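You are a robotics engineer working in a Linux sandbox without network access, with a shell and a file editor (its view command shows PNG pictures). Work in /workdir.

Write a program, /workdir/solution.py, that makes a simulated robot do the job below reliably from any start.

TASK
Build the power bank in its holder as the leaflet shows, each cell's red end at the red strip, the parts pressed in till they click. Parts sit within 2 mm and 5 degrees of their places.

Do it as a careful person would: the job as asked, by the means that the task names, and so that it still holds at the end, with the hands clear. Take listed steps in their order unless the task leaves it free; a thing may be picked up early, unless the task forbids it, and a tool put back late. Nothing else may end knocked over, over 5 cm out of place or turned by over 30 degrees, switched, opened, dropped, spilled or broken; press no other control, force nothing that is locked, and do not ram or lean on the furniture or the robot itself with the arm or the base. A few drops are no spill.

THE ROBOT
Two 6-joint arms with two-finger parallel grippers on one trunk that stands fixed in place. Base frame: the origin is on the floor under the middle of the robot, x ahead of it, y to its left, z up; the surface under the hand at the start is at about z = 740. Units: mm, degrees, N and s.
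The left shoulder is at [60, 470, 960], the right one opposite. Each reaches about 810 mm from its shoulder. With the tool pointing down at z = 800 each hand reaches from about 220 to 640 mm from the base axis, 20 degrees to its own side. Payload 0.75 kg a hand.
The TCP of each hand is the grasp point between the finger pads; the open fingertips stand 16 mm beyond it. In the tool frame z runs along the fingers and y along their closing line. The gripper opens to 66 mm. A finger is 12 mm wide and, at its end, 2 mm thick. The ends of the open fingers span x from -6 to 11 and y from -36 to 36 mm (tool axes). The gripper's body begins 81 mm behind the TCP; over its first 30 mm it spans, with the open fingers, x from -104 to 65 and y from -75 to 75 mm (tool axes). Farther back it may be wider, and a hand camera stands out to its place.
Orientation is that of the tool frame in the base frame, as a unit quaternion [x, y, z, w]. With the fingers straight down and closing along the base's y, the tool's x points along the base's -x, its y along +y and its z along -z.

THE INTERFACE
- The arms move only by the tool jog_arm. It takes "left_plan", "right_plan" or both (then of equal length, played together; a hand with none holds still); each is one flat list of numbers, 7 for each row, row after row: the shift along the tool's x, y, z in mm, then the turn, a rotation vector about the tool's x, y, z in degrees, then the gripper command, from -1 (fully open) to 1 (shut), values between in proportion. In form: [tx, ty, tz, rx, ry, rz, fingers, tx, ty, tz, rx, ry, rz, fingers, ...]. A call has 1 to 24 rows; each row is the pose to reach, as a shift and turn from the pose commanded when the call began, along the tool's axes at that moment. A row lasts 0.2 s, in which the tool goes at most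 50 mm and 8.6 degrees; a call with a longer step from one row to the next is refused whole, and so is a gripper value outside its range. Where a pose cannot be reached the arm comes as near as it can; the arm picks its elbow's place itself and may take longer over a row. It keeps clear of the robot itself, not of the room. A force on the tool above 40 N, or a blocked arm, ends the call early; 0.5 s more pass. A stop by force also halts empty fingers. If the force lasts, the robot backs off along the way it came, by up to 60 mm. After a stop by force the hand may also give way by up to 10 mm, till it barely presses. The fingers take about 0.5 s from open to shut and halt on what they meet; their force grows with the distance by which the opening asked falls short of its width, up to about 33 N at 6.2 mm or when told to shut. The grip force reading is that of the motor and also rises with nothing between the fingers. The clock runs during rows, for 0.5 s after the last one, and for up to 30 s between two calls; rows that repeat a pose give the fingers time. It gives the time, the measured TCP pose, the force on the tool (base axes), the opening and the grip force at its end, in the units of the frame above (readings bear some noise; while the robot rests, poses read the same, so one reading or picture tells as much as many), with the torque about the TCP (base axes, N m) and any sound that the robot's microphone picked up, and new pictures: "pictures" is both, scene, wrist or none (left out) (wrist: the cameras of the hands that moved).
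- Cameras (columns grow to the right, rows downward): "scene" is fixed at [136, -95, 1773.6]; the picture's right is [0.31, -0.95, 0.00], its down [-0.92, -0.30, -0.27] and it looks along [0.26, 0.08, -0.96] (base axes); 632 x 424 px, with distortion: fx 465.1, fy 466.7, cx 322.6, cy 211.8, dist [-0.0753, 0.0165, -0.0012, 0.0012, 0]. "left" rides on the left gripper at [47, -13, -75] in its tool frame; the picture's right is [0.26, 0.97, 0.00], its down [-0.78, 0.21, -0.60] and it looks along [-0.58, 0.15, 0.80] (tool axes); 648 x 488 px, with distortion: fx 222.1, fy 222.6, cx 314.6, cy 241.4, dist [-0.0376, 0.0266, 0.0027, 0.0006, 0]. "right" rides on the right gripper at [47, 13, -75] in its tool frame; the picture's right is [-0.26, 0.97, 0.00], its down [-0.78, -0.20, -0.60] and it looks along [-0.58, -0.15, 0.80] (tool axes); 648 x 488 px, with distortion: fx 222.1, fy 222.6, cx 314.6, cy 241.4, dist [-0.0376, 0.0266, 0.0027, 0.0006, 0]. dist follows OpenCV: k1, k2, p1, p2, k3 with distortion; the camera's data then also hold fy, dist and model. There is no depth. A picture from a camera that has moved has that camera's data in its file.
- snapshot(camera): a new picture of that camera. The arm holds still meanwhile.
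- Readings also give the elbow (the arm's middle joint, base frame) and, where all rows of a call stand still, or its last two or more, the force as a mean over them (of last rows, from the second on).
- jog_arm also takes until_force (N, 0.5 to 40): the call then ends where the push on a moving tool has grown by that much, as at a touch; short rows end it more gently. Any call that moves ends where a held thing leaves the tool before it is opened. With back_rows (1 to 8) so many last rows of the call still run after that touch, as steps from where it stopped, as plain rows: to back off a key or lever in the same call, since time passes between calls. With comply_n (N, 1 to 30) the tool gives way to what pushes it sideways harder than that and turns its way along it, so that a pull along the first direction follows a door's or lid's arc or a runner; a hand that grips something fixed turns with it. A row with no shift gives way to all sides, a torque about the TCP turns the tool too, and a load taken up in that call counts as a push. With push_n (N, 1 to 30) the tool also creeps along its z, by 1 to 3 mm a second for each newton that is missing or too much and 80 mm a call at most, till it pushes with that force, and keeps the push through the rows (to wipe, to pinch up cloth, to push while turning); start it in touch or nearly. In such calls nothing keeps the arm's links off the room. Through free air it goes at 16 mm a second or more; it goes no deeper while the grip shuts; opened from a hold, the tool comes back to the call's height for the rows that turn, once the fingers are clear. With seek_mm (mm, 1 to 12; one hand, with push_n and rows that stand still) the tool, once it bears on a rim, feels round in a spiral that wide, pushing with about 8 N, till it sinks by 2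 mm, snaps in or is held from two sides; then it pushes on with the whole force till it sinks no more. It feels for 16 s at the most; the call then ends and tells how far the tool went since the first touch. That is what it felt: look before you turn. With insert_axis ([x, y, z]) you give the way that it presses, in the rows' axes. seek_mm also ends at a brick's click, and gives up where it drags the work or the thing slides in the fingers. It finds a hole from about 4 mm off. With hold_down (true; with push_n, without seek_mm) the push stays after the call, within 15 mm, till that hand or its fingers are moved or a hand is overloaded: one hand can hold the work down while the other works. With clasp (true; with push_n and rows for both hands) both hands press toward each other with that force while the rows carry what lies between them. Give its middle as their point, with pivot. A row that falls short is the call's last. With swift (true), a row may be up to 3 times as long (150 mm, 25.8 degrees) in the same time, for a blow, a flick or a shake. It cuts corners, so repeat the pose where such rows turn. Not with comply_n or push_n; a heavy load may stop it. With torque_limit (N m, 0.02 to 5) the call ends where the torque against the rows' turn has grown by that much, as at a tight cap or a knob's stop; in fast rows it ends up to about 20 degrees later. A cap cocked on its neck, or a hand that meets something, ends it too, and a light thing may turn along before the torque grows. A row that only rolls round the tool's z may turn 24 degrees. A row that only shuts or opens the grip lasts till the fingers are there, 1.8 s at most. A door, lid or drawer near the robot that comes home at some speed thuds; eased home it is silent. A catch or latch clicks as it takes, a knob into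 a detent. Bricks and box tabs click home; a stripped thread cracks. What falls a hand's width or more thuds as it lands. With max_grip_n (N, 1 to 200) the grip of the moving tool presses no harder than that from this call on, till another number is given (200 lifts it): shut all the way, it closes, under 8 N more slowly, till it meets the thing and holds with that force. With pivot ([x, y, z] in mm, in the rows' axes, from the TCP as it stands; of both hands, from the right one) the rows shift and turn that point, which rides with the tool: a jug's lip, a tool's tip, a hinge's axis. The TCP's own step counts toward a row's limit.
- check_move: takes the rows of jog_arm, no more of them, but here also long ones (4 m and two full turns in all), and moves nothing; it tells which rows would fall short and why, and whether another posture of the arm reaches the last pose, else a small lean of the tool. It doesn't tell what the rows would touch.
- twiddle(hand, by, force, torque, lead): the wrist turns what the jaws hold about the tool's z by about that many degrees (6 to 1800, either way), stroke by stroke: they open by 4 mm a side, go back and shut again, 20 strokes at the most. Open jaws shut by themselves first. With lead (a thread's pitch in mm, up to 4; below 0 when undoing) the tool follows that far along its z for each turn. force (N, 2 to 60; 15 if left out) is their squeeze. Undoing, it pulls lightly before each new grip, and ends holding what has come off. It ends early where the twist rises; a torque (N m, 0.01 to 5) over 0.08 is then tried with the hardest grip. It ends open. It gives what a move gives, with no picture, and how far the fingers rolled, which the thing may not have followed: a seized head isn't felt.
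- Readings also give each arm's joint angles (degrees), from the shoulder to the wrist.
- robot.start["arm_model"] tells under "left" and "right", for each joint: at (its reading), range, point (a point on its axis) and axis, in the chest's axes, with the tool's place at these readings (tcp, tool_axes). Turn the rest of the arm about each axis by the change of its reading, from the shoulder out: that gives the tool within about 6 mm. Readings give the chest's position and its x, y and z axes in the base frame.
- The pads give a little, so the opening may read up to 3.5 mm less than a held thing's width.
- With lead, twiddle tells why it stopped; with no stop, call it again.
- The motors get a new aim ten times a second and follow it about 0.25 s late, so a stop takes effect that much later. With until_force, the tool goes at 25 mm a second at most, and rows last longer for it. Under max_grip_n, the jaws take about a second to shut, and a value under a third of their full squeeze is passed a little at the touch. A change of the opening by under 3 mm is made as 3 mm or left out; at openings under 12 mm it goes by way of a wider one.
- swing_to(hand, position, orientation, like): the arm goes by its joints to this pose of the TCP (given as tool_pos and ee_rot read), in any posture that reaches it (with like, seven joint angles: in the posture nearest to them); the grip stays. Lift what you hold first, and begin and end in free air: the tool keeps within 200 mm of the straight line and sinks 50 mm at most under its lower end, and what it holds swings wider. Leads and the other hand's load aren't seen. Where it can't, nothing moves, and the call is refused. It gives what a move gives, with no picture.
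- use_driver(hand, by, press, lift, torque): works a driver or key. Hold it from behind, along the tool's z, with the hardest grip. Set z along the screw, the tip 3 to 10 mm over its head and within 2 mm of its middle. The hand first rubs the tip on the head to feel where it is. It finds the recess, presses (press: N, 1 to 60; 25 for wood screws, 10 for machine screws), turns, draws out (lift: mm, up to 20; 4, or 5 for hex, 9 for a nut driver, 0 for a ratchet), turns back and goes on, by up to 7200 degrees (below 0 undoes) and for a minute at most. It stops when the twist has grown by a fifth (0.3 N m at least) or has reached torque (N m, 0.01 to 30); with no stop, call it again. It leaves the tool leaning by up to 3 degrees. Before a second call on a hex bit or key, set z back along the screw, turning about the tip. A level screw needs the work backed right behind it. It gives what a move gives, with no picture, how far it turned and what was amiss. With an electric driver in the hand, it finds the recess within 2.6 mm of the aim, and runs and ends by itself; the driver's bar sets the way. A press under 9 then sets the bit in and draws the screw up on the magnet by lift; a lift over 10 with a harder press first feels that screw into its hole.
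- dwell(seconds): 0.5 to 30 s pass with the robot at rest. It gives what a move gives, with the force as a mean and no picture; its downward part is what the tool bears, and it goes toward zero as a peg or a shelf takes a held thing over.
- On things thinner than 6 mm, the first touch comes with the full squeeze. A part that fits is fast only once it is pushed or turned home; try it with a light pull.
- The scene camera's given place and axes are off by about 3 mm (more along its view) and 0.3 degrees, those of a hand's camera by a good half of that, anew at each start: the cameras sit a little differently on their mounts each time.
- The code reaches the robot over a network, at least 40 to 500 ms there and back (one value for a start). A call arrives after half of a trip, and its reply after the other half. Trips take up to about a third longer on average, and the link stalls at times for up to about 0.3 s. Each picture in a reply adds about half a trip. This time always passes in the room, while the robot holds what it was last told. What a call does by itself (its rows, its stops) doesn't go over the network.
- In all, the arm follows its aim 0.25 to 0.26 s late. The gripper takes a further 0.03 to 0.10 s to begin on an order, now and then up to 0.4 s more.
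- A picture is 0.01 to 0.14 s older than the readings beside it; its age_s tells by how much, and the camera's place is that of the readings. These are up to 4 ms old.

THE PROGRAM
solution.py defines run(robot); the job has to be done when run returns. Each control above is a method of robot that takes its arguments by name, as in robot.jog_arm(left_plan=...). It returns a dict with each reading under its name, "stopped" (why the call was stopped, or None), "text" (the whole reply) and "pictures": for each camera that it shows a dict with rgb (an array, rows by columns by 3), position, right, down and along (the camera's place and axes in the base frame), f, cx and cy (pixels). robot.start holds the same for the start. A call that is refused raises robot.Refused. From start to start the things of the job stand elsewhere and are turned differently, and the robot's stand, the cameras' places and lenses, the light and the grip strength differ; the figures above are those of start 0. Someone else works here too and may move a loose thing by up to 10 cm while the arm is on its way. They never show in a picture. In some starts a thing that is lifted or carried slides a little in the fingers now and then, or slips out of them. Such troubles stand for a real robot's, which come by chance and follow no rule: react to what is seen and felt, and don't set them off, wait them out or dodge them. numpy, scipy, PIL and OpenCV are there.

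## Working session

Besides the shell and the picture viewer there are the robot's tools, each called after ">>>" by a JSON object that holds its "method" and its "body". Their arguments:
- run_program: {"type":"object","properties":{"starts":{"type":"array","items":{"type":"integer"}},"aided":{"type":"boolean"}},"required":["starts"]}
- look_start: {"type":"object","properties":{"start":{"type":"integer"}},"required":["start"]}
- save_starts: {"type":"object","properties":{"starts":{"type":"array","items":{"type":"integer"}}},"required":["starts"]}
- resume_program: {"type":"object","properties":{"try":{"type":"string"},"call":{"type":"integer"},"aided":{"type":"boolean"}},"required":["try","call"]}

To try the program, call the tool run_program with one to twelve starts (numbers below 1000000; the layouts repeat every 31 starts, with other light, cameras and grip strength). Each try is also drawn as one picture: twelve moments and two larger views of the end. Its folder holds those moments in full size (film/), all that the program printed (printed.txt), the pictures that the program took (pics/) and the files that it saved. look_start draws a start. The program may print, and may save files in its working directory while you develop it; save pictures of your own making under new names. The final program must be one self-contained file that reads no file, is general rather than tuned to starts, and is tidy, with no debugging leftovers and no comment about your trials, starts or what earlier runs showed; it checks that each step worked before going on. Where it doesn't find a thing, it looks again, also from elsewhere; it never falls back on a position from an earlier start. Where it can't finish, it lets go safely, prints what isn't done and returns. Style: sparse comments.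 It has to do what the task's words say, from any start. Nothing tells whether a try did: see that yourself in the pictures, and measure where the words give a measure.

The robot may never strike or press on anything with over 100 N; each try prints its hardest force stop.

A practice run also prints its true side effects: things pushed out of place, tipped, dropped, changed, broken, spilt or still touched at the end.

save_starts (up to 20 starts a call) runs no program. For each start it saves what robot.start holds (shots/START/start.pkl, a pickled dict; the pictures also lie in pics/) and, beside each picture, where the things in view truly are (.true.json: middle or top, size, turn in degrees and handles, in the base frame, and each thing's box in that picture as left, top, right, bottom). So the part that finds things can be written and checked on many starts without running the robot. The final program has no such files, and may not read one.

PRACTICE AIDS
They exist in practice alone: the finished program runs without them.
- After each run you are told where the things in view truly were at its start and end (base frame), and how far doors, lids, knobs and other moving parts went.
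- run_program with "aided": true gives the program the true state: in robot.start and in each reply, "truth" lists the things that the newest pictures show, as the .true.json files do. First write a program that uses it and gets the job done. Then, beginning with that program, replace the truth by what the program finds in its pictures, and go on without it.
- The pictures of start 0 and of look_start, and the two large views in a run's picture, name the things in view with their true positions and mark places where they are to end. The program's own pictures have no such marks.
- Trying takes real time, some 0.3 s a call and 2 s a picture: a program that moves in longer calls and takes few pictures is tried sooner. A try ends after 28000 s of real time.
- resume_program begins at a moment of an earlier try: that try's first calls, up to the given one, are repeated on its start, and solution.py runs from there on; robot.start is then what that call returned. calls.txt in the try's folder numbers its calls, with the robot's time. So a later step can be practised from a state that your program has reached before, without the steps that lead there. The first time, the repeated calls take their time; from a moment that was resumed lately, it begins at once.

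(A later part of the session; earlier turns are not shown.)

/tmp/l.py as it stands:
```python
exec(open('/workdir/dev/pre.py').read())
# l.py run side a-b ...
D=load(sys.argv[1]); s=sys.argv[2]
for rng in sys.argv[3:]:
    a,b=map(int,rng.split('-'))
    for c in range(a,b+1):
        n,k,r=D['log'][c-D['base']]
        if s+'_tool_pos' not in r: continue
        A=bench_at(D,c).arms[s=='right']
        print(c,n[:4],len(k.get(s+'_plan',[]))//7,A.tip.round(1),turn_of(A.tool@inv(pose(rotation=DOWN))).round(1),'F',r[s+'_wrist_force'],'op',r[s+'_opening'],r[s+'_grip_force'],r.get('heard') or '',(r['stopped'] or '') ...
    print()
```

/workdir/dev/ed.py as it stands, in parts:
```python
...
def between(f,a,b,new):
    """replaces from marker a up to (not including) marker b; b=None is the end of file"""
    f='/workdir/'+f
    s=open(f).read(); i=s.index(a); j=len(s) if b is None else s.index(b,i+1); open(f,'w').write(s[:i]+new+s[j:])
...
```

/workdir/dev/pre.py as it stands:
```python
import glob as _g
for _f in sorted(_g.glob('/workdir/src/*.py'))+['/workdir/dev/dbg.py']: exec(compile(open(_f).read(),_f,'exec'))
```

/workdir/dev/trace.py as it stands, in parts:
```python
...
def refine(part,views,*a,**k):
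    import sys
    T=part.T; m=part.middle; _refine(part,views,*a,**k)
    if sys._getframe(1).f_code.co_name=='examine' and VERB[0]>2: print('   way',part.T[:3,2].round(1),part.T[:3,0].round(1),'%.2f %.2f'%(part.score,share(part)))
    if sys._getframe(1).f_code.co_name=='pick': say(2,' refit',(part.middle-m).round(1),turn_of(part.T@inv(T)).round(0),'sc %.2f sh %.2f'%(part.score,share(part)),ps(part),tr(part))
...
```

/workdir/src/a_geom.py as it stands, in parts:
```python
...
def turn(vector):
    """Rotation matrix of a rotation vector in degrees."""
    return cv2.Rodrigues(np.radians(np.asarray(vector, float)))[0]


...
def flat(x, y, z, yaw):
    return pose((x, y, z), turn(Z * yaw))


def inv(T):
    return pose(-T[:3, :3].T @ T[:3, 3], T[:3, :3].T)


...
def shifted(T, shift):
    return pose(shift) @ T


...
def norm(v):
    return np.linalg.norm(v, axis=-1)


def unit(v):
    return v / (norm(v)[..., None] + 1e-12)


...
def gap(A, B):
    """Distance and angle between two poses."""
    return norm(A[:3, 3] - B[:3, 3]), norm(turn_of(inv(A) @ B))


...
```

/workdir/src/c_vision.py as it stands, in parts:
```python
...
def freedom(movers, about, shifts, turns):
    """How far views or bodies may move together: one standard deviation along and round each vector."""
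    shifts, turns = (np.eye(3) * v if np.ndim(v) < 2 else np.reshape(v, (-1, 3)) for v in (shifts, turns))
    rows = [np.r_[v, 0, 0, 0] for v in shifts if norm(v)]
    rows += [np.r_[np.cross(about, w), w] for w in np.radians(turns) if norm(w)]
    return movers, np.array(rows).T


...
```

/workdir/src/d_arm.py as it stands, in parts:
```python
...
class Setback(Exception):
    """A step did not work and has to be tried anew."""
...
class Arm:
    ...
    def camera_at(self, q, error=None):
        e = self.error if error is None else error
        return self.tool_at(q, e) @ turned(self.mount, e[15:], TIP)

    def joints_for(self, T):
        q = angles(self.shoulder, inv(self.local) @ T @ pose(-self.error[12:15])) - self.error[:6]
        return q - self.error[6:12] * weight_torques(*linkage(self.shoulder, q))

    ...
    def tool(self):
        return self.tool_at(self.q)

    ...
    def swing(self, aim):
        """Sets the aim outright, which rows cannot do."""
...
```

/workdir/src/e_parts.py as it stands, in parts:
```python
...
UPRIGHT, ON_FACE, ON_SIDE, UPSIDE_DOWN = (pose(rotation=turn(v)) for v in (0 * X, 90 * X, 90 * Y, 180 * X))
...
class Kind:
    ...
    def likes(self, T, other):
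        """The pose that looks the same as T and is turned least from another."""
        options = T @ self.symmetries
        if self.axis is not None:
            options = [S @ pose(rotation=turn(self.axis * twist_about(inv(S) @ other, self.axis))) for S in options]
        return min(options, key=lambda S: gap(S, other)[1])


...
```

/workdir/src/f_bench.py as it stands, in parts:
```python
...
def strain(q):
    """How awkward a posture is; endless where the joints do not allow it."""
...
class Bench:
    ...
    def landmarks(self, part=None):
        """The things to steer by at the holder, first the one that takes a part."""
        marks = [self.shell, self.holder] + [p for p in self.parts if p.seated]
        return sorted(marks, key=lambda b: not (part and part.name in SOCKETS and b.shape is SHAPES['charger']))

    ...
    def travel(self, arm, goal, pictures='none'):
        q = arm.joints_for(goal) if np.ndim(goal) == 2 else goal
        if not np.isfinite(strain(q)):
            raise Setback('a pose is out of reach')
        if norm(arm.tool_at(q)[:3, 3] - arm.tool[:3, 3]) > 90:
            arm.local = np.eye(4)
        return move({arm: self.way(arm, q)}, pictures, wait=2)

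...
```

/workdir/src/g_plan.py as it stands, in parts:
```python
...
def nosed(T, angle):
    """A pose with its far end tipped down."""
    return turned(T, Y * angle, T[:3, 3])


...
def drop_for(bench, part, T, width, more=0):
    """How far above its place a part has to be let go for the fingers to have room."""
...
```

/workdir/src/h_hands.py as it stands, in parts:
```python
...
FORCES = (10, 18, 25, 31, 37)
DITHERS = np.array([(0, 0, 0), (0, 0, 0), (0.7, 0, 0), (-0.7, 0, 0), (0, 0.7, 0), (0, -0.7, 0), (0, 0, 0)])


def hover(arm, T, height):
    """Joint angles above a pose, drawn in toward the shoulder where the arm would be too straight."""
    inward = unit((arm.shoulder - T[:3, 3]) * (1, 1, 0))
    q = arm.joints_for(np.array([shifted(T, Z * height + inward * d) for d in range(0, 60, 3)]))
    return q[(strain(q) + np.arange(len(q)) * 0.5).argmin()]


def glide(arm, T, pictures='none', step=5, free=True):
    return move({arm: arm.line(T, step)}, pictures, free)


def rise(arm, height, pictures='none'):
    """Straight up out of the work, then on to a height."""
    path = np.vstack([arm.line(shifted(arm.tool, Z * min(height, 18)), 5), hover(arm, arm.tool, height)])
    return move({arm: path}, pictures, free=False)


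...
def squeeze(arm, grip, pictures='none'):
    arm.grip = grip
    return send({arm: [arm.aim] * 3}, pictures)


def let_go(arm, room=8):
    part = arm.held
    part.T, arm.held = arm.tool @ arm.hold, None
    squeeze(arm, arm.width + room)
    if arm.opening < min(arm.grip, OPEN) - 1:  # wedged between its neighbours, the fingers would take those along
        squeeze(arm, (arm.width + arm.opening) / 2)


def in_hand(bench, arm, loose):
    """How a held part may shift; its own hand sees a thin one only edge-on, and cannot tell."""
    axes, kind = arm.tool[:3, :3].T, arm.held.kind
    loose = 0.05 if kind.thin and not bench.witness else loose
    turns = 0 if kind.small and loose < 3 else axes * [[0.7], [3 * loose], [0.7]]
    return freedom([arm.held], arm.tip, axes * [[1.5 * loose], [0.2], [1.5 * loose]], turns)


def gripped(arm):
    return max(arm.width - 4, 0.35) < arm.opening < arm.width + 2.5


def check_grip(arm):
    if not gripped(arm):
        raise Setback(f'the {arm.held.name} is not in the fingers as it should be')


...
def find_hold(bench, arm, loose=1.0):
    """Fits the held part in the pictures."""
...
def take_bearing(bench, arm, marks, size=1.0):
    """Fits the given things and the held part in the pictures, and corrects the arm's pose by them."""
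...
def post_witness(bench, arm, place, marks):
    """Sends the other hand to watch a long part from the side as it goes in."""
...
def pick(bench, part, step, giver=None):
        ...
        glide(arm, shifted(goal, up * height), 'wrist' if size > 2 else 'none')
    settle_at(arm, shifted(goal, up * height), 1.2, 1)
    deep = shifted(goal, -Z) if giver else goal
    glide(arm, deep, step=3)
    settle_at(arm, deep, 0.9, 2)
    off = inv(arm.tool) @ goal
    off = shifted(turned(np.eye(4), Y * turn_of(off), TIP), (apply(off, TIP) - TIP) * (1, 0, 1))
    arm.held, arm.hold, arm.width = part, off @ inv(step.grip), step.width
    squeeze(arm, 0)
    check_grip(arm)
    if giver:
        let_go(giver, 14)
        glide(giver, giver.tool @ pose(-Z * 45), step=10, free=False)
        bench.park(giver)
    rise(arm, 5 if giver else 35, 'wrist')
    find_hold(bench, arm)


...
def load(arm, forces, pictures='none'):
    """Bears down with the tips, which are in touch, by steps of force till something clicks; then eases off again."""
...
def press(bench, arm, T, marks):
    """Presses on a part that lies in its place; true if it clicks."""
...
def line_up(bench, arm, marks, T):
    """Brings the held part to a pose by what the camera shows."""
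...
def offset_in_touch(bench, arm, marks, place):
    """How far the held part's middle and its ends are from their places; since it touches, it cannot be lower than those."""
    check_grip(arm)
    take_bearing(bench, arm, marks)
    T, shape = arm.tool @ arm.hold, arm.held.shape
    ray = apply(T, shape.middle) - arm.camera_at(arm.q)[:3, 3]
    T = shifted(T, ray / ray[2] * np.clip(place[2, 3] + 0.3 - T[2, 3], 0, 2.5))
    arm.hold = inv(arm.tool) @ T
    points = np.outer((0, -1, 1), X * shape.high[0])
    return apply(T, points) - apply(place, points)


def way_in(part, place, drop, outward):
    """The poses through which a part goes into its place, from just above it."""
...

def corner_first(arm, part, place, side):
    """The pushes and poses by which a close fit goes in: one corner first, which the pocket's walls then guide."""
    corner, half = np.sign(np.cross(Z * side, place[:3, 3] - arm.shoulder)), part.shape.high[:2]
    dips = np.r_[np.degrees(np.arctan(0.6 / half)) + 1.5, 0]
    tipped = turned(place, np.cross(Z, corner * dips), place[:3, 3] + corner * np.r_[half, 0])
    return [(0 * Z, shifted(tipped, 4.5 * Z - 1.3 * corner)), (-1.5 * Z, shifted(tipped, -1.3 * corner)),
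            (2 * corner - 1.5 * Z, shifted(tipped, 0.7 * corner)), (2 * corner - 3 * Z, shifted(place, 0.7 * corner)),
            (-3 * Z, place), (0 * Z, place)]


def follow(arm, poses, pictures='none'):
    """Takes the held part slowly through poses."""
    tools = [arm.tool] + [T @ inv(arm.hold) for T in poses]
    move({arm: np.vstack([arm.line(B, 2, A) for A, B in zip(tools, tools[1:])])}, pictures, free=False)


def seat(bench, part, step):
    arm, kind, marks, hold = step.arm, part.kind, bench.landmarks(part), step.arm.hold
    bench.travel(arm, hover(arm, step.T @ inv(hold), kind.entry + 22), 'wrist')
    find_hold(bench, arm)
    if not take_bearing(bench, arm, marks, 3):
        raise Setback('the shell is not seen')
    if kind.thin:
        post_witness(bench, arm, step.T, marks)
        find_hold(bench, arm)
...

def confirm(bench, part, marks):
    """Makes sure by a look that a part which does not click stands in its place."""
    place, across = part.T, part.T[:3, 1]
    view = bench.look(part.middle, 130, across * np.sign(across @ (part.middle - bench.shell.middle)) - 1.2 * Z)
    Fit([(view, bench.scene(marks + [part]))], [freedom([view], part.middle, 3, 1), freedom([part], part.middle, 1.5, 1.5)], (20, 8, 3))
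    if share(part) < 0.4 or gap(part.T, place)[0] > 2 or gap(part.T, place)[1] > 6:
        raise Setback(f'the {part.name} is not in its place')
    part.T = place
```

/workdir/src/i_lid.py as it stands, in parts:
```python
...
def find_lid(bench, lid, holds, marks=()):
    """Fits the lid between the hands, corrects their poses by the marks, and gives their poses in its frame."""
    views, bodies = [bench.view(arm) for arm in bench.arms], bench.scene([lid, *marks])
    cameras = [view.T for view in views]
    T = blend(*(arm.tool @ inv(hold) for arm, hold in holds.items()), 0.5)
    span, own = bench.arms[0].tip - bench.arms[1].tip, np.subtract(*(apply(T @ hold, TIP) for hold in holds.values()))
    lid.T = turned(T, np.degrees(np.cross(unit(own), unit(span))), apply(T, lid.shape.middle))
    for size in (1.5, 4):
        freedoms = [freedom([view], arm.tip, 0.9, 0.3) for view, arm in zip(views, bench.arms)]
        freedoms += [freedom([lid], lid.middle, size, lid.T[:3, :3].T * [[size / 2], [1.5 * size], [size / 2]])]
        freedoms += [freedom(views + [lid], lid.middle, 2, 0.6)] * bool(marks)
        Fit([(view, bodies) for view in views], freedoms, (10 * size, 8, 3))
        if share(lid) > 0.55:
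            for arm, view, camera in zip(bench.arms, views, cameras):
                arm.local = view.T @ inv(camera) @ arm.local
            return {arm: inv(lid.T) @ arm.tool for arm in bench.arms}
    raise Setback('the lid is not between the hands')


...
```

>>> {"method": "resume_program", "body": {"try": "052_start3", "call": 44, "aided": true}}

```text
start 3: the program ran to its end; ended at 242 s after 26 calls; force stops 0; side effects: pb board is still touched; picture: runs/058_start3/film.png
truly, at the start (base frame, mm): red contact strip middle [628.0, 200.0, 754.0], turned -90.0 degrees; white contact strip middle [582.0, 200.0, 754.0], turned -90.0 degrees; protection board middle [628.0, -230.0, 754.0], turned -85.0 degrees; round cell middle [408.0, 280.0, 755.0], turned 79.0 degrees; round cell middle [321.0, 249.0, 749.0], turned 86.0 degrees; round cell middle [320.0, 136.0, 749.0], turned 176.0 degrees; round cell middle [503.0, 254.0, 755.0], turned -90.0 degrees; round cell middle [444.0, 185.0, 755.0], turned -65.0 degrees; round cell middle [502.0, 89.0, 749.0], turned -67.0 degrees; charger board middle [609.0, -315.0, 759.0], turned -89.0 degrees; charge gauge middle [644.0, -74.0, 745.0], turned -68.0 degrees; power button middle [645.0, -171.0, 744.0], turned 98.0 degrees; torch module middle [421.0, -223.0, 745.0], turned -37.0 degrees; upper shell middle [375.0, -78.0, 767.0], turned -98.0 degrees; parts board middle [375.0, -78.0, 756.0], turned -96.0 degrees; lower shell middle [535.0, -35.0, 762.0], turned -90.0 degrees
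truly, at the end (base frame, mm): red contact strip middle [628.0, 200.0, 754.0], turned -90.0 degrees; white contact strip middle [582.0, 200.0, 754.0], turned -90.0 degrees; protection board middle [628.0, -230.0, 754.0], turned -85.0 degrees; round cell middle [408.0, 280.0, 755.0], turned 79.0 degrees; round cell middle [321.0, 249.0, 749.0], turned 86.0 degrees; round cell middle [320.0, 136.0, 749.0], turned 176.0 degrees; round cell middle [503.0, 254.0, 755.0], turned -90.0 degrees; round cell middle [444.0, 185.0, 755.0], turned -65.0 degrees; round cell middle [502.0, 89.0, 749.0], turned -67.0 degrees; charger board middle [535.0, -107.0, 762.0], turned -90.0 degrees; charge gauge middle [644.0, -74.0, 745.0], turned -68.0 degrees; power button middle [645.0, -171.0, 744.0], turned 98.0 degrees; upper shell middle [375.0, -78.0, 767.0], turned -98.0 degrees; lower shell middle [535.0, -35.0, 762.0], turned -90.0 degrees; parts board middle [375.0, -78.0, 756.0], turned -96.0 degrees; parts board middle [560.0, -272.0, 747.0], turned -85.0 degrees
44 PLAN charger seat:r/17@0
57  touch [0.3 0.  1.1] ends [ 0.3 -0.1  1.1] [0.3 0.2 1. ] true [ 535 -107  764] t3 y-90 759-769
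59   free [-2.3 -3.2 14.6] [-0.5, -0.2, -5.3] true [ 535 -106  763] t0 y-90 760-767 False
66   touch [ 2.8 11.3 -1.4] [-7.8, -5.7, 2.8] true [ 535 -106  763] t0 y-90 760-767 False
67   F6 [ 2.9 11.9 -1.8] [-3.5, -2.3, 7.4] true [ 535 -106  763] t0 y-90 760-767 False
68   F14 [ 2.7 11.7 -2.1] [10.7, 6.5, 14.2] true [ 535 -106  763] t0 y-90 759-767 False
69   F22 [ 2.4 11.2 -2.4] [-4.0, -3.3, 20.6] true [ 535 -107  763] t1 y-90 759-767 False
70   F28 [ 2.3 10.8 -3.3] [-2.9, -1.3, 23.7] true [ 535 -107  762] t0 y-90 758-766 True
steps  | calls 70 cpu 2
```

```bash
cd /workdir && ./mk x "st=('052_start6',253),offs=[(2,0),(0,-2),(-1.4,0),(0,1.4),(1,0),(0,-1),(-.6,0),(0,0)],forces=(10,22)"
```

```text
(no output)
```

>>> {"method": "resume_program", "body": {"try": "052_start6", "call": 253, "aided": true}}

```text
start 6: the program ran to its end; ended at 592 s after 12 calls; force stops 3, the hardest at 42 N; side effects: pb torch is still touched; picture: runs/059_start6/film.png
truly, at the start (base frame, mm): red contact strip middle [648.0, 206.0, 754.0], turned -86.0 degrees; white contact strip middle [602.0, 203.0, 754.0], turned -86.0 degrees; protection board middle [611.0, -220.0, 754.0], turned -84.0 degrees; round cell middle [413.0, 305.0, 749.0], turned 101.0 degrees; round cell middle [335.0, 213.0, 749.0], turned 5.0 degrees; round cell middle [413.0, 151.0, 757.0], turned -136.0 degrees; round cell middle [520.0, 253.0, 755.0], turned -86.0 degrees; round cell middle [523.0, 199.0, 755.0], turned -86.0 degrees; round cell middle [559.0, 113.0, 755.0], turned -176.0 degrees; charger board middle [592.0, -305.0, 759.0], turned -88.0 degrees; charge gauge middle [458.0, 20.0, 745.0], turned 123.0 degrees; power button middle [599.0, -340.0, 750.0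], turned 76.0 degrees; torch module middle [457.0, -202.0, 751.0], turned 28.0 degrees; upper shell middle [353.0, -16.0, 767.0], turned -87.0 degrees; gold phone middle [415.0, 822.0, 758.0], turned 2.0 degrees; orange pad middle [415.0, 918.0, 757.0], turned 2.0 degrees
truly, at the end (base frame, mm): red contact strip middle [648.0, 206.0, 754.0], turned -86.0 degrees; white contact strip middle [602.0, 203.0, 754.0], turned -86.0 degrees; protection board middle [611.0, -220.0, 754.0], turned -84.0 degrees; round cell middle [413.0, 305.0, 749.0], turned 101.0 degrees; round cell middle [335.0, 213.0, 749.0], turned 5.0 degrees; round cell middle [413.0, 151.0, 757.0], turned -136.0 degrees; round cell middle [520.0, 253.0, 755.0], turned -86.0 degrees; round cell middle [523.0, 199.0, 755.0], turned -86.0 degrees; round cell middle [559.0, 113.0, 755.0], turned -176.0 degrees; charger board middle [535.0, -107.0, 762.0], turned -90.0 degrees; charge gauge middle [458.0, 20.0, 745.0], turned 123.0 degrees; torch module middle [561.0, -111.0, 767.0], turned -90.0 degrees; upper shell middle [353.0, -16.0, 767.0], turned -87.0 degrees; lower shell middle [535.0, -35.0, 762.0], turned -90.0 degrees; parts board middle [543.0, -262.0, 747.0], turned -84.0 degrees; parts board middle [353.0, -16.0, 756.0], turned -85.0 degrees
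253 PLAN torch seat:r/24@-1
263  touch [-0.   0.3 -0.2] ends [-0.   0.3 -0.2] [-0.   0.2 -0.2] true [ 561 -110  768] t2 y-90 761-776
264   F10 [ 0.   0.5 -4.1] [1.7, 0.9, 9.4] true [ 561 -110  768] t2 y-90 761-775 False
265   F22 [-0.7 -0.1 -5.5] [-1.3, -1.3, 17.3] true [ 561 -111  767] t0 y-90 760-774 True
steps  | calls 265 cpu 2
```

```bash
cd /workdir && cat runs/059_start6/trace.txt | cut -c1-150 | head -12;  cat runs/058_start3/trace.txt | cut -c1-150 | head -10; python /tmp/l.py 059_start6 right 257-265 | cut -c1-150
```

```text
253 PLAN torch seat:r/24@-1
254  hold d [-0.1 -0.1 -0.1] [0. 0. 0.] sh 0.63 op 10.9 true [ 561 -110  796] t3 y-90 788-803
254  bearing True [0.4 0.9 0.4] sh 0.78 rel [ 0.1  0.9 24.6] [-0.1  0.7 -0.1] sh 0.65 true [ 561 -110  796] t3 y-90 788-803
255  bearing True [ 0.3 -0.1  0.4] sh 0.85 rel [1.8 0.8 8.9] [0.  0.  0.1] sh 0.61 true [ 563 -110  780] t2 y-90 773-787
259  bearing True [-0.  -0.  -0.3] sh 0.81 rel [2.1 0.1 3.4] [ 0.  -0.   0.2] sh 0.62 true [ 563 -111  775] t2 y-90 768-782
262  load False 1 [-3.5  0.1 -2.1] [-6.6, -5.9, 5.9] 
263  bearing True [ 0.  -0.8 -0.6] sh 0.78 rel [-0.1  0.6 -2.7] [-0.2  0.3 -0.2] sh 0.55 true [ 561 -110  768] t2 y-90 761-776
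263  touch [-0.   0.3 -0.2] ends [-0.   0.3 -0.2] [-0.   0.2 -0.2] true [ 561 -110  768] t2 y-90 761-776
264   F10 [ 0.   0.5 -4.1] [1.7, 0.9, 9.4] true [ 561 -110  768] t2 y-90 761-775 False
265   F22 [-0.7 -0.1 -5.5] [-1.3, -1.3, 17.3] true [ 561 -111  767] t0 y-90 760-774 True
44 PLAN charger seat:r/17@0
45  hold d [-0.1  0.   0.1] [1.  0.2 0.4] sh 0.83 op 33.7 true [ 536 -103  791] t0 y-90 787-795
45  bearing True [ 0.2  0.1 -0.3] sh 0.85 rel [ 1.7  3.5 28. ] [0.7 0.9 0. ] sh 0.78 true [ 536 -103  791] t0 y-90 787-795
46  bearing True [0.1 0.5 0.7] sh 0.81 rel [-1.8 -1.   6.7] [-0.2  0.5 -0. ] sh 0.75 true [ 533 -108  769] t1 y-90 765-773
50  bearing True [ 0.2  0.1 -0.8] sh 0.81 rel [ 1.  -1.9  3.3] [0.6 0.2 0.1] sh 0.74 true [ 536 -109  766] t1 y-90 762-770
56  load False 1 [ 0.6  0.1 -0.2] [6.3, 3.4, 10.5] 
57  bearing True [-0.3  0.1  0.4] sh 0.79 rel [0.3 0.  1.1] [1.4 0.  0.3] sh 0.73 true [ 535 -107  764] t3 y-90 759-769
57  touch [0.3 0.  1.1] ends [ 0.3 -0.1  1.1] [0.3 0.2 1. ] true [ 535 -107  764] t3 y-90 759-769
59   free [-2.3 -3.2 14.6] [-0.5, -0.2, -5.3] true [ 535 -106  763] t0 y-90 760-767 False
60  bearing True [-0.2 -0.5 -0.6] sh 0.83 
257 jog_ 3 [ 564.8 -115.6  773.4] [-37.4  -0.3 175.9] F [-11.0, -7.5, 2.8] op 10.9 32.9  
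258 jog_ 3 [ 565.5 -115.4  773.8] [-37.7  -0.3 175.9] F [2.4, 2.7, -2.8] op 10.9 32.6  
260 jog_ 6 [ 566.8 -114.3  770.1] [-38.1  -0.9 175.8] F [3.2, 0.8, 2.9] op 10.9 33.5  
261 jog_ 3 [ 565.9 -115.5  768.7] [-37.7  -0.4 175.6] F [-6.6, -5.9, 5.9] op 10.9 32.8  
262 jog_ 2 [ 563.3 -114.2  768. ] [-37.   -0.2 175.7] F [-11.8, -9.0, 2.1] op 10.9 32.8  
264 jog_ 3 [ 563.4 -115.1  765.9] [-37.3   0.2 175.8] F [1.7, 0.9, 9.4] op 10.9 32.9  
265 jog_ 3 [ 562.7 -115.7  764.6] [-37.1   0.7 176.1] F [-1.3, -1.3, 17.3] op 10.9 33.5 snap 
```

```bash
cd /workdir && ./e <<'EOF'
between(H,'def corner_first(','def follow(arm','')
between(H,'def in_hand(','def gripped(','''def in_hand(bench, arm, loose):
    """How a held part may shift. Its own hand sees a thin one only edge-on, and cannot tell a small one's distance or turn."""
    axes, kind = arm.tool[:3, :3].T, arm.held.kind
    if kind.small and loose < 3:
        across = unit(np.cross(axes[1], arm.tip - arm.camera_at(arm.q)[:3, 3]))
        return freedom([arm.held], arm.tip, [1.5 * loose * across, 0.2 * axes[1]], 0)
    loose = 0.05 if kind.thin and not bench.witness else loose
    return freedom([arm.held], arm.tip, axes * [[1.5 * loose], [0.2], [1.5 * loose]], axes * [[0.7], [3 * loose], [0.7]])


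''')
sub(H,'''    squeeze(arm, 0)
    check_grip(arm)
''','''    squeeze(arm, 0)
    if part.name == 'torch' and (arm.opening > 9.9) != (step.width > 11):  # its sides differ too little for the camera
        arm.hold, arm.width = arm.hold @ flat(0, 0, 0, 90), 22 - step.width
    check_grip(arm)
''')
sub(H,"np.clip(place[2, 3] + 0.3 - T[2, 3], 0, 2.5)","np.clip(place[2, 3] - T[2, 3], 0, 4)")
sub(H,'''DITHERS = np.array([(0, 0, 0), (0, 0, 0), (0.7, 0, 0), (-0.7, 0, 0), (0, 0.7, 0), (0, -0.7, 0), (0, 0, 0)])
''','''DITHERS = np.array([(0, 0, 0), (0, 0, 0), (0.7, 0, 0), (-0.7, 0, 0), (0, 0.7, 0), (0, -0.7, 0)])
PRESSED_FROM_ABOVE = {'cell': (8, [(x, 0, 8.1) for x in (0, -12, 12)]), 'charger': (0, [(0, y, 3.5) for y in (3, 6, 1)])}
''')
between(H,'def seat(bench','def confirm(','''def lower(bench, arm, marks, place, drop):
    """Lowers the held part into its place, and presses a small one home; false if that does not work."""
    part, kind, pressed = arm.held, arm.held.kind, 0
    way = way_in(part, place, drop, np.sign(place[0, 3] - bench.shell.T[0, 3]))
    glide(arm, shifted(way[0], Z * 5) @ inv(arm.hold), 'wrist')
    for dither in DITHERS:
        line_up(bench, arm, marks, shifted(way[0], dither))
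        follow(arm, [shifted(T, dither) for T in way[1:]])
        load(arm, [5] * (part.name != 'cell'))
        off = offset_in_touch(bench, arm, marks, place)
        if arm.clicked or norm(off[0, :2]) < 2 and off[0, 2] < drop + 3.5 and off[:, 2].max() < max(drop + 5, kind.entry - 4):
            load(arm, FORCES if kind.small else FORCES[:kind.thin])
            pressed += 1
            if arm.clicked or not kind.small:
                return True
        glide(arm, shifted(arm.tool, Z * (kind.entry + 4 - off[:, 2].min())), 'wrist', 3, False)
        if pressed == 3:
            break
    if part.name == 'button' and pressed == 3:  # its ends look alike, but only one of them fits
        arm.hold, part.symmetries = arm.hold @ (kind.symmetries[1] if (arm.tool @ arm.hold)[2, 2] > 0 else UPRIGHT), kind.symmetries[::2]
    else:
        part.failures += 1 + kind.small
    return False


def seat(bench, part, step):
    arm, kind, marks, hold = step.arm, part.kind, bench.landmarks(part), step.arm.hold
    bench.travel(arm, hover(arm, step.T @ inv(hold), kind.entry + 22), 'wrist')
    find_hold(bench, arm)
    if not take_bearing(bench, arm, marks, 3):
        raise Setback('the shell is not seen')
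    if kind.thin:
        post_witness(bench, arm, step.T, marks)
        find_hold(bench, arm)
    place = nosed(kind.likes(step.T, step.T @ inv(hold) @ arm.hold), -kind.nose / 2)
    drop = drop_for(bench, part, place @ inv(arm.hold), arm.width, 3) if kind.entry > 5 else 0
    if drop is None or not np.isfinite(strain(arm.joints_for(place @ inv(arm.hold)))) or gap(hold, arm.hold)[1] > 12:
        raise Setback(f'the {part.name} has shifted in the fingers')
    arm.clicked = False
    if not lower(bench, arm, marks, place, drop):
        raise Setback(f'the {part.name} does not go in')
    let_go(arm, 8 if kind.thin else 4)
    rise(arm, 20)
    arm.swing(arm.aim)
    if part.name in PRESSED_FROM_ABOVE and not arm.clicked:
        arm.grip, points = PRESSED_FROM_ABOVE[part.name]
        if not any(press(bench, arm, shifted(arm.tool, place[:3, 3] + point - arm.tip), marks) for point in points):
            raise Setback(f'the {part.name} does not click')
    rise(arm, 30)
    part.T = place
    if kind.thin:
        confirm(bench, part, marks)
    part.seated = True


''')
EOF
sed -i "s/co_name=='examine'/co_name=='find_top'/" dev/trace.py
./mk r1 "loud=0,fails=14"
```

```text
(no output)
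```

>>> {"method": "run_program", "body": {"starts": [0,1,3,5,6,8], "aided": true}}

```text
start 0: the program ran to its end; ended at 731 s after 299 calls; force stops 0; side effects: pb button is still touched; picture: runs/060_start0/film.png
truly, at the start (base frame, mm): red contact strip middle [578.0, 150.0, 754.0], turned -90.0 degrees; white contact strip middle [532.0, 150.0, 754.0], turned -90.0 degrees; protection board middle [436.0, -268.0, 754.0], turned -80.0 degrees; round cell middle [286.0, 220.0, 753.0], turned 79.0 degrees; round cell middle [376.0, 128.0, 757.0], turned 56.0 degrees; round cell middle [281.0, 99.0, 749.0], turned -178.0 degrees; round cell middle [433.0, 259.0, 749.0], turned -89.0 degrees; round cell middle [453.0, 150.0, 755.0], turned -90.0 degrees; round cell middle [398.0, 47.0, 749.0], turned -78.0 degrees; charger board middle [424.0, -354.0, 759.0], turned -84.0 degrees; charge gauge middle [594.0, -186.0, 745.0], turned 37.0 degrees; power button middle [577.0, -67.0, 744.0], turned 90.0 degrees; torch module middle [627.0, -104.0, 745.0], turned 94.0 degrees; upper shell middle [321.0, -87.0, 767.0], turned -102.0 degrees; thumb nut middle [400.0, 295.0, 758.0], turned -90.0 degrees; rubber cushion middle [448.0, 295.0, 755.0], turned -90.0 degrees
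truly, at the end (base frame, mm): red contact strip middle [578.0, 150.0, 754.0], turned -90.0 degrees; white contact strip middle [532.0, 150.0, 754.0], turned -90.0 degrees; protection board middle [436.0, -268.0, 754.0], turned -80.0 degrees; round cell middle [286.0, 220.0, 753.0], turned 79.0 degrees; round cell middle [376.0, 128.0, 757.0], turned 56.0 degrees; round cell middle [281.0, 99.0, 749.0], turned -178.0 degrees; round cell middle [433.0, 259.0, 749.0], turned -89.0 degrees; round cell middle [453.0, 150.0, 755.0], turned -90.0 degrees; round cell middle [398.0, 47.0, 749.0], turned -78.0 degrees; charger board middle [485.0, -156.0, 762.0], turned -91.0 degrees; charge gauge middle [485.0, -148.0, 768.0], turned -91.0 degrees; power button middle [464.0, -146.0, 825.0], turned -128.0 degrees; torch module middle [511.0, -160.0, 767.0], turned 90.0 degrees; upper shell middle [321.0, -87.0, 767.0], turned -102.0 degrees; lower shell middle [485.0, -85.0, 762.0], turned -90.0 degrees; parts board middle [321.0, -87.0, 756.0], turned -100.0 degrees
43 SETBACK in check_grip the charger is not in the fingers as it should be
159 SETBACK in pick the gauge is not where it was
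268 SETBACK in seat the button does not go in
271 SETBACK in set_down no spot is free
273 SETBACK in set_down no spot is free
275 SETBACK in set_down no spot is free
277 SETBACK in set_down no spot is free
279 SETBACK in set_down no spot is free
281 SETBACK in set_down no spot is free
283 SETBACK in set_down no spot is free
285 SETBACK in set_down no spot is free
287 SETBACK in set_down no spot is free
289 SETBACK in set_down no spot is free
291 SETBACK in set_down no spot is free
293 SETBACK in set_down no spot is free
Stopped, since too many setbacks. Not put in: button, guard, red strip, white strip, cell, cell, cell, cell, cell, cell, lid.
295 SETBACK in set_down no spot is free
297 SETBACK in set_down no spot is free
299 SETBACK in set_down no spot is free
steps ch86 to135 ga194 | calls 299 cpu 84

start 1: the program ran to its end; ended at 1431 s after 659 calls; force stops 0; side effects: pb lid is still touched; picture: runs/060_start1/film.png
truly, at the start (base frame, mm): red contact strip middle [629.0, 192.0, 754.0], turned -88.0 degrees; white contact strip middle [584.0, 190.0, 754.0], turned -89.0 degrees; protection board middle [549.0, -252.0, 754.0], turned -93.0 degrees; round cell middle [322.0, 288.0, 749.0], turned 17.0 degrees; round cell middle [406.0, 186.0, 755.0], turned 92.0 degrees; round cell middle [326.0, 115.0, 749.0], turned -14.0 degrees; round cell middle [570.0, 248.0, 755.0], turned 165.0 degrees; round cell middle [504.0, 189.0, 755.0], turned -88.0 degrees; round cell middle [530.0, 132.0, 757.0], turned 66.0 degrees; charger board middle [518.0, -333.0, 759.0], turned -97.0 degrees; charge gauge middle [393.0, -233.0, 751.0], turned -158.0 degrees; power button middle [671.0, -176.0, 744.0], turned -121.0 degrees; torch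 module middle [338.0, -197.0, 745.0], turned 87.0 degrees; upper shell middle [415.0, -78.0, 767.0], turned -81.0 degrees; parts board middle [511.0, 189.0, 746.0], turned -88.0 degrees; thumb nut middle [450.0, 345.0, 758.0], turned -90.0 degrees
truly, at the end (base frame, mm): red contact strip middle [569.0, -14.0, 767.0], turned -90.0 degrees; white contact strip middle [501.0, -15.0, 767.0], turned -90.0 degrees; protection board middle [535.0, -84.0, 767.0], turned 180.0 degrees; round cell middle [535.0, 41.0, 767.0], turned -89.0 degrees; round cell middle [535.0, -26.0, 768.0], turned -89.0 degrees; round cell middle [535.0, -48.0, 768.0], turned -91.0 degrees; round cell middle [535.0, -70.0, 768.0], turned -91.0 degrees; charger board middle [535.0, -107.0, 762.0], turned -91.0 degrees; charge gauge middle [536.0, -99.0, 768.0], turned -90.0 degrees; power button middle [510.0, -100.0, 770.0], turned -40.0 degrees; torch module middle [561.0, -111.0, 767.0], turned 88.0 degrees; upper shell middle [416.0, -79.0, 767.0], turned -81.0 degrees; lower shell middle [535.0, -35.0, 762.0], turned -90.0 degrees; parts board middle [476.0, -283.0, 747.0], turned -93.0 degrees; parts board middle [512.0, 189.0, 746.0], turned -88.0 degrees; thumb nut middle [450.0, 345.0, 758.0], turned -90.0 degrees
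237 SETBACK in pick stopped in row 6 (left hand): the held thing left the tool; the commanded pose is now the measured one
281 SETBACK in confirm the red strip is not in its place
CRASH 659 delta, _, _ = settle(*data, self.guesses(*data, reach), np.linspace(reach / 5, 1.2, 7)) / File "solution.py", line 540, in guesses / score = np.log1p(table / 0.15)[np.arange(len(J)), bins] @ weight - 0.5 * ((theta + draws) ** 2).sum(1) / IndexError: arrays used as indices must be of integer (or boolean) type
steps ch69 to108 ga150 bu191 gu226 re346 wh384 ce477 ce523 ce558 ce588 ce621 ce650 | calls 659 cpu 100

start 3: the program ran to its end; ended at 411 s after 133 calls; force stops 0; side effects: none; picture: runs/060_start3/film.png
truly, at the start (base frame, mm): red contact strip middle [628.0, 200.0, 754.0], turned -90.0 degrees; white contact strip middle [582.0, 200.0, 754.0], turned -90.0 degrees; protection board middle [628.0, -230.0, 754.0], turned -85.0 degrees; round cell middle [408.0, 280.0, 755.0], turned 79.0 degrees; round cell middle [321.0, 249.0, 749.0], turned 86.0 degrees; round cell middle [320.0, 136.0, 749.0], turned 176.0 degrees; round cell middle [503.0, 254.0, 755.0], turned -90.0 degrees; round cell middle [444.0, 185.0, 755.0], turned -65.0 degrees; round cell middle [502.0, 89.0, 749.0], turned -67.0 degrees; charger board middle [609.0, -315.0, 759.0], turned -89.0 degrees; charge gauge middle [644.0, -74.0, 745.0], turned -68.0 degrees; power button middle [645.0, -171.0, 744.0], turned 98.0 degrees; torch module middle [421.0, -223.0, 745.0], turned -37.0 degrees; upper shell middle [375.0, -78.0, 767.0], turned -98.0 degrees; parts board middle [375.0, -78.0, 756.0], turned -96.0 degrees; lower shell middle [535.0, -35.0, 762.0], turned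 -90.0 degrees
truly, at the end (base frame, mm): red contact strip middle [628.0, 200.0, 754.0], turned -90.0 degrees; white contact strip middle [582.0, 200.0, 754.0], turned -90.0 degrees; protection board middle [628.0, -230.0, 754.0], turned -85.0 degrees; round cell middle [408.0, 280.0, 755.0], turned 79.0 degrees; round cell middle [321.0, 249.0, 749.0], turned 86.0 degrees; round cell middle [320.0, 136.0, 749.0], turned 176.0 degrees; round cell middle [503.0, 254.0, 755.0], turned -90.0 degrees; round cell middle [444.0, 185.0, 755.0], turned -65.0 degrees; round cell middle [502.0, 89.0, 749.0], turned -67.0 degrees; charger board middle [535.0, -106.0, 762.0], turned -90.0 degrees; charge gauge middle [635.0, 2.0, 745.0], turned -68.0 degrees; power button middle [645.0, -171.0, 744.0], turned 98.0 degrees; torch module middle [561.0, -110.0, 767.0], turned 90.0 degrees; upper shell middle [375.0, -78.0, 767.0], turned -98.0 degrees; thumb nut middle [450.0, 395.0, 758.0], turned -90.0 degrees; rubber cushion middle [498.0, 445.0, 755.0], turned -90.0 degrees
Stopped, since there is no way to take the gauge to its place. Not put in: gauge, button, guard, red strip, white strip, cell, cell, cell, cell, cell, cell, lid.
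steps ch75 to119 | calls 133 cpu 49

start 5: the program ran to its end; ended at 1508 s after 617 calls; force stops 0; side effects: pb lid is still touched; picture: runs/060_start5/film.png
truly, at the start (base frame, mm): red contact strip middle [573.0, 317.0, 754.0], turned -89.0 degrees; white contact strip middle [527.0, 316.0, 754.0], turned -89.0 degrees; protection board middle [504.0, -122.0, 754.0], turned -86.0 degrees; round cell middle [315.0, 386.0, 755.0], turned 179.0 degrees; round cell middle [350.0, 314.0, 755.0], turned 91.0 degrees; round cell middle [408.0, 205.0, 752.0], turned -9.0 degrees; round cell middle [447.0, 370.0, 755.0], turned -89.0 degrees; round cell middle [448.0, 316.0, 755.0], turned -89.0 degrees; round cell middle [449.0, 262.0, 755.0], turned 91.0 degrees; charger board middle [483.0, -207.0, 759.0], turned -89.0 degrees; charge gauge middle [357.0, -254.0, 751.0], turned -84.0 degrees; power button middle [379.0, 144.0, 744.0], turned -172.0 degrees; torch module middle [570.0, -53.0, 745.0], turned 115.0 degrees; upper shell middle [299.0, 108.0, 767.0], turned -95.0 degrees; thumb nut middle [400.0, 445.0, 758.0], turned -90.0 degrees; parts board middle [455.0, 315.0, 746.0], turned -89.0 degrees
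truly, at the end (base frame, mm): red contact strip middle [519.0, 86.0, 767.0], turned 90.0 degrees; white contact strip middle [451.0, 85.0, 767.0], turned -90.0 degrees; protection board middle [485.0, 16.0, 767.0], turned 180.0 degrees; round cell middle [485.0, 141.0, 767.0], turned -90.0 degrees; round cell middle [485.0, 96.0, 767.0], turned -90.0 degrees; round cell middle [485.0, 30.0, 768.0], turned -89.0 degrees; round cell middle [485.0, 118.0, 767.0], turned -90.0 degrees; round cell middle [485.0, 74.0, 767.0], turned -90.0 degrees; round cell middle [485.0, 52.0, 767.0], turned -90.0 degrees; charger board middle [485.0, -7.0, 762.0], turned -91.0 degrees; charge gauge middle [485.0, 1.0, 768.0], turned 90.0 degrees; torch module middle [511.0, -11.0, 767.0], turned 89.0 degrees; upper shell middle [300.0, 108.0, 767.0], turned -95.0 degrees; lower shell middle [485.0, 65.0, 762.0], turned -90.0 degrees; parts board middle [455.0, 315.0, 746.0], turned -89.0 degrees; parts board middle [433.0, -163.0, 747.0], turned -85.0 degrees
250 SETBACK in seat the button does not go in
CRASH 617 delta, _, _ = settle(*data, self.guesses(*data, reach), np.linspace(reach / 5, 1.2, 7)) / File "solution.py", line 540, in guesses / score = np.log1p(table / 0.15)[np.arange(len(J)), bins] @ weight - 0.5 * ((theta + draws) ** 2).sum(1) / IndexError: arrays used as indices must be of integer (or boolean) type
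steps ch83 to126 ga179 bu282 gu334 re371 wh419 ce451 ce482 ce513 ce544 ce578 ce609 | calls 617 cpu 97

start 6: the program ran to its end; ended at 1836 s after 843 calls; force stops 2, the hardest at 45 N; side effects: pb lid is still touched; picture: runs/060_start6/film.png
truly, at the start (base frame, mm): red contact strip middle [648.0, 206.0, 754.0], turned -86.0 degrees; white contact strip middle [602.0, 203.0, 754.0], turned -86.0 degrees; protection board middle [611.0, -220.0, 754.0], turned -84.0 degrees; round cell middle [413.0, 305.0, 749.0], turned 101.0 degrees; round cell middle [335.0, 213.0, 749.0], turned 5.0 degrees; round cell middle [413.0, 151.0, 757.0], turned -136.0 degrees; round cell middle [520.0, 253.0, 755.0], turned -86.0 degrees; round cell middle [523.0, 199.0, 755.0], turned -86.0 degrees; round cell middle [559.0, 113.0, 755.0], turned -176.0 degrees; charger board middle [592.0, -305.0, 759.0], turned -88.0 degrees; charge gauge middle [458.0, 20.0, 745.0], turned 123.0 degrees; power button middle [599.0, -340.0, 750.0], turned 76.0 degrees; torch module middle [457.0, -202.0, 751.0], turned 28.0 degrees; upper shell middle [353.0, -16.0, 767.0], turned -87.0 degrees; gold phone middle [415.0, 822.0, 758.0], turned 2.0 degrees; orange pad middle [415.0, 918.0, 757.0], turned 2.0 degrees
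truly, at the end (base frame, mm): red contact strip middle [569.0, -14.0, 767.0], turned -90.0 degrees; white contact strip middle [501.0, -15.0, 767.0], turned -90.0 degrees; protection board middle [535.0, -84.0, 767.0], turned 180.0 degrees; round cell middle [535.0, 41.0, 767.0], turned 91.0 degrees; round cell middle [535.0, 18.0, 767.0], turned -90.0 degrees; round cell middle [535.0, -48.0, 768.0], turned -89.0 degrees; round cell middle [535.0, -4.0, 767.0], turned -90.0 degrees; round cell middle [535.0, -26.0, 767.0], turned -89.0 degrees; round cell middle [535.0, -70.0, 768.0], turned -91.0 degrees; charger board middle [535.0, -107.0, 762.0], turned -90.0 degrees; charge gauge middle [535.0, -99.0, 768.0], turned -90.0 degrees; torch module middle [561.0, -110.0, 767.0], turned 90.0 degrees; upper shell middle [353.0, -16.0, 767.0], turned -87.0 degrees; lower shell middle [535.0, -35.0, 762.0], turned -90.0 degrees; parts board middle [530.0, 199.0, 746.0], turned -86.0 degrees; parts board middle [543.0, -262.0, 747.0], turned -84.0 degrees
230 SETBACK in seat the button does not go in
506 SETBACK in seat the white strip does not go in
529 SETBACK in seat the white strip has shifted in the fingers
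544 SETBACK in check_grip the white strip is not in the fingers as it should be
CRASH 843 delta, _, _ = settle(*data, self.guesses(*data, reach), np.linspace(reach / 5, 1.2, 7)) / File "solution.py", line 540, in guesses / score = np.log1p(table / 0.15)[np.arange(len(J)), bins] @ weight - 0.5 * ((theta + draws) ** 2).sum(1) / IndexError: arrays used as indices must be of integer (or boolean) type
steps ch71 to107 ga165 bu265 gu314 re408 wh587 ce651 ce702 ce734 ce772 ce805 ce835 | calls 843 cpu 103

start 8: the program ran to its end; ended at 367 s after 114 calls; force stops 0; side effects: none; picture: runs/060_start8/film.png
truly, at the start (base frame, mm): red contact strip middle [628.0, 200.0, 754.0], turned -90.0 degrees; white contact strip middle [582.0, 200.0, 754.0], turned -90.0 degrees; protection board middle [595.0, -254.0, 754.0], turned -95.0 degrees; round cell middle [334.0, 251.0, 752.0], turned -127.0 degrees; round cell middle [405.0, 200.0, 755.0], turned 90.0 degrees; round cell middle [334.0, 157.0, 749.0], turned -27.0 degrees; round cell middle [503.0, 254.0, 755.0], turned -90.0 degrees; round cell middle [503.0, 200.0, 755.0], turned -90.0 degrees; round cell middle [515.0, 112.0, 755.0], turned 27.0 degrees; charger board middle [561.0, -335.0, 759.0], turned -99.0 degrees; charge gauge middle [362.0, -150.0, 745.0], turned -149.0 degrees; power button middle [425.0, 23.0, 744.0], turned -166.0 degrees; torch module middle [640.0, -108.0, 745.0], turned 40.0 degrees; upper shell middle [348.0, -18.0, 767.0], turned -98.0 degrees; parts board middle [348.0, -18.0, 756.0], turned -96.0 degrees; thumb nut middle [450.0, 345.0, 758.0], turned -90.0 degrees
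truly, at the end (base frame, mm): red contact strip middle [628.0, 200.0, 754.0], turned -90.0 degrees; white contact strip middle [582.0, 200.0, 754.0], turned -90.0 degrees; protection board middle [595.0, -254.0, 754.0], turned -95.0 degrees; round cell middle [334.0, 251.0, 752.0], turned -127.0 degrees; round cell middle [405.0, 200.0, 755.0], turned 90.0 degrees; round cell middle [334.0, 157.0, 749.0], turned -27.0 degrees; round cell middle [503.0, 254.0, 755.0], turned -90.0 degrees; round cell middle [503.0, 200.0, 755.0], turned -90.0 degrees; round cell middle [515.0, 112.0, 755.0], turned 27.0 degrees; charger board middle [535.0, -106.0, 762.0], turned -90.0 degrees; charge gauge middle [362.0, -150.0, 745.0], turned -149.0 degrees; power button middle [425.0, 23.0, 744.0], turned -166.0 degrees; upper shell middle [348.0, -18.0, 767.0], turned -98.0 degrees; thumb nut middle [450.0, 345.0, 758.0], turned -90.0 degrees; rubber cushion middle [498.0, 345.0, 755.0], turned -90.0 degrees; parts board middle [540.0, 420.0, 748.0], turned -90.0 degrees
45 SETBACK in check_grip the charger is not in the fingers as it should be
Stopped, since there is no way to take the torch to its place. Not put in: torch, gauge, button, guard, red strip, white strip, cell, cell, cell, cell, cell, cell, lid.
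steps ch86 | calls 114 cpu 44
```

```bash
cd /workdir && sed -i 's/freedoms, (10 \* size, 8, 3))/freedoms, (int(10 * size), 8, 3))/' src/i_lid.py && awk '$1>=35 && $1<=47' runs/060_start0/trace.txt | cut -c1-170; python /tmp/l.py 060_start0 right 37-44 | cut -c1-150;  awk '$1>=194 && $1<=271' runs/060_start0/trace.txt | grep -v -E "bearing|look" | sed -e 's/ends.*true/true/' | cut -c1-170
```

```text
35  look [ 0.04  0.02 -1.  ] 228
35 STOCK long  1.05 [454 157 748] | short 0.98 [ 373 -309  747] | lid 1.09 [319 -82 766] | cell 1.22 [372 133 756] | cell 1.19 [447 158 755] | cell 1.10 [279 225 752] | c
36  look [-0.08  0.05 -1.  ] 121
36 EXAMINE charger True [ 425.9 -348.3  757.3] z[ 0.   -0.03  1.  ] h7 true [ 424 -354  759] t0 y-84 755-763
36 PLAN charger pick:r/7@0 seat:r/8@0
37  refit [0.3 0.4 0.7] [-1.  0. -0.] sc 0.82 sh 0.80 [ 426.2 -347.9  758. ] z[ 0.01 -0.01  1.  ] h7 true [ 424 -354  759] t0 y-84 755-763
38  refit [ 0.  -0.3 -0.7] [ 0. -0. -0.] sc 0.82 sh 0.71 [ 426.2 -348.3  757.3] z[ 0.01 -0.02  1.  ] h7 true [ 424 -354  759] t0 y-84 755-763
43 SETBACK in check_grip the charger is not in the fingers as it should be
37 jog_ 15 [ 401.4 -338.   804.5] [-5.7  5.  97.3] F [-1.9, -0.2, -5.1] op 58.0 0.0  
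38 jog_ 12 [ 427.2 -356.5  776.8] [-5.3  5.5 97. ] F [-7.6, -1.9, 2.1] op 42.8 0.0  
39 jog_ 6 [ 426.6 -355.6  763.7] [-5.7  5.8 97. ] F [-0.1, -1.2, 3.4] op 42.8 0.0  
40 jog_ 5 [ 426.2 -355.8  757.7] [-5.6  5.9 97.1] F [0.6, 1.0, 4.9] op 43.2 0.1  
41 jog_ 3 [ 427.4 -355.3  759.8] [-5.8  5.4 97.1] F [8.4, 2.0, -5.0] op 42.8 0.0  
42 jog_ 3 [ 427.8 -355.3  760.5] [-5.7  5.6 97.1] F [-8.7, -3.0, 3.1] op 42.8 0.1  
43 jog_ 3 [ 428.5 -354.7  760.5] [-5.8  5.4 97.1] F [-4.2, -2.8, 2.0] op 0.0 23.1  
44 jog_ 3 [ 428.8 -354.8  760.3] [-5.8  5.5 97.1] F [-4.4, -2.0, 1.3] op 47.9 0.0  

194 DONE gauge
195 EXAMINE button True [573.4 -58.5 744.5] z[ 0.01 -1.    0.  ] h1 true [577 -67 744] t90 y90 740-749
195 PLAN button pick:r/42@0L5 rest:r/48@0 pick:r/12@0 seat:r/12@0
197  refit [ 0.3  1.9 -2.7] [ 0.  0. -0.] sc 1.25 sh 0.86 [573.7 -56.7 741.8] z[ 0.01 -1.   -0.  ] h1 true [577 -67 744] t90 y90 740-749
198  refit [-0.7 -0.2 -0.1] [-0.  0.  0.] sc 1.27 sh 0.88 [573.1 -56.9 741.8] z[ 0.01 -1.    0.  ] h1 true [577 -67 744] t90 y90 740-749
203  hold d [-0.2 -0.1 -0.1] [-0. -0. -0.] sh 0.53 op 7.6 true [576 -69 775] t90 y-40 771-780
203  picked
203 PLAN button rest:r/48@-0 pick:r/12@0 seat:r/12@0
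208 PLAN button pick:r/12@0 seat:r/12@0
209  refit [ 2.   1.1 -0.1] [-0.  0.  0.] sc 1.08 sh 0.74 [ 315.4 -110.   780.7] z[ 0. -0.  1.] h153 true [ 315 -116  782] t180 y102 773-790
210  refit [-0.5  0.3  0.4] [0. 0. 0.] sc 1.20 sh 0.83 [ 314.9 -109.7  781.2] z[ 0. -0.  1.] h153 true [ 315 -116  782] t180 y102 773-790
214  hold d [ 0.2 -0.   0.1] [-0. -0.  0.] sh 0.60 op 7.6 true [ 315 -117  815] t180 y101 807-824
214  picked
214 PLAN button seat:r/12@0
216  hold d [ 0.  -0.1  0. ] [ 0.  0. -0.] sh 0.64 op 7.6 true [ 461 -149  794] t178 y-126 786-803
227  load False 1 [-0.1 -0.2 -1.4] [1.4, 1.6, 8.3] 
228  touch [ 0.7 -0.   0. ] true [ 461 -150  768] t179 y-126 760-777
234  load False 5 [-1.4 -0.3 -0.3] [1.9, 1.4, 27.1] 
241  load False 1 [ 0.2  0.9 -0.9] [-3.4, -2.2, 5.8] 
242  touch [0.4 0.2 0. ] true [ 460 -149  769] t178 y-126 760-777
248  load False 5 [-0.6 -0.9 -0.6] [-1.0, -1.0, 29.5] 
252  load False 1 [-1.  -0.5  0.1] [3.9, 3.7, 9.8] 
253  touch [2.2 1.3 2.2] true [ 462 -148  771] t177 y-127 762-780
260  load False 1 [0.5 0.4 0. ] [2.0, 1.7, 9.3] 
261  touch [0.2 0.3 0. ] true [ 460 -148  768] t178 y-127 760-777
267  load False 5 [-0.1 -0.6 -0.4] [6.9, 5.3, 29.2] 
268 SETBACK in seat the button does not go in
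271 PLAN button None
271 SETBACK in set_down no spot is free
```

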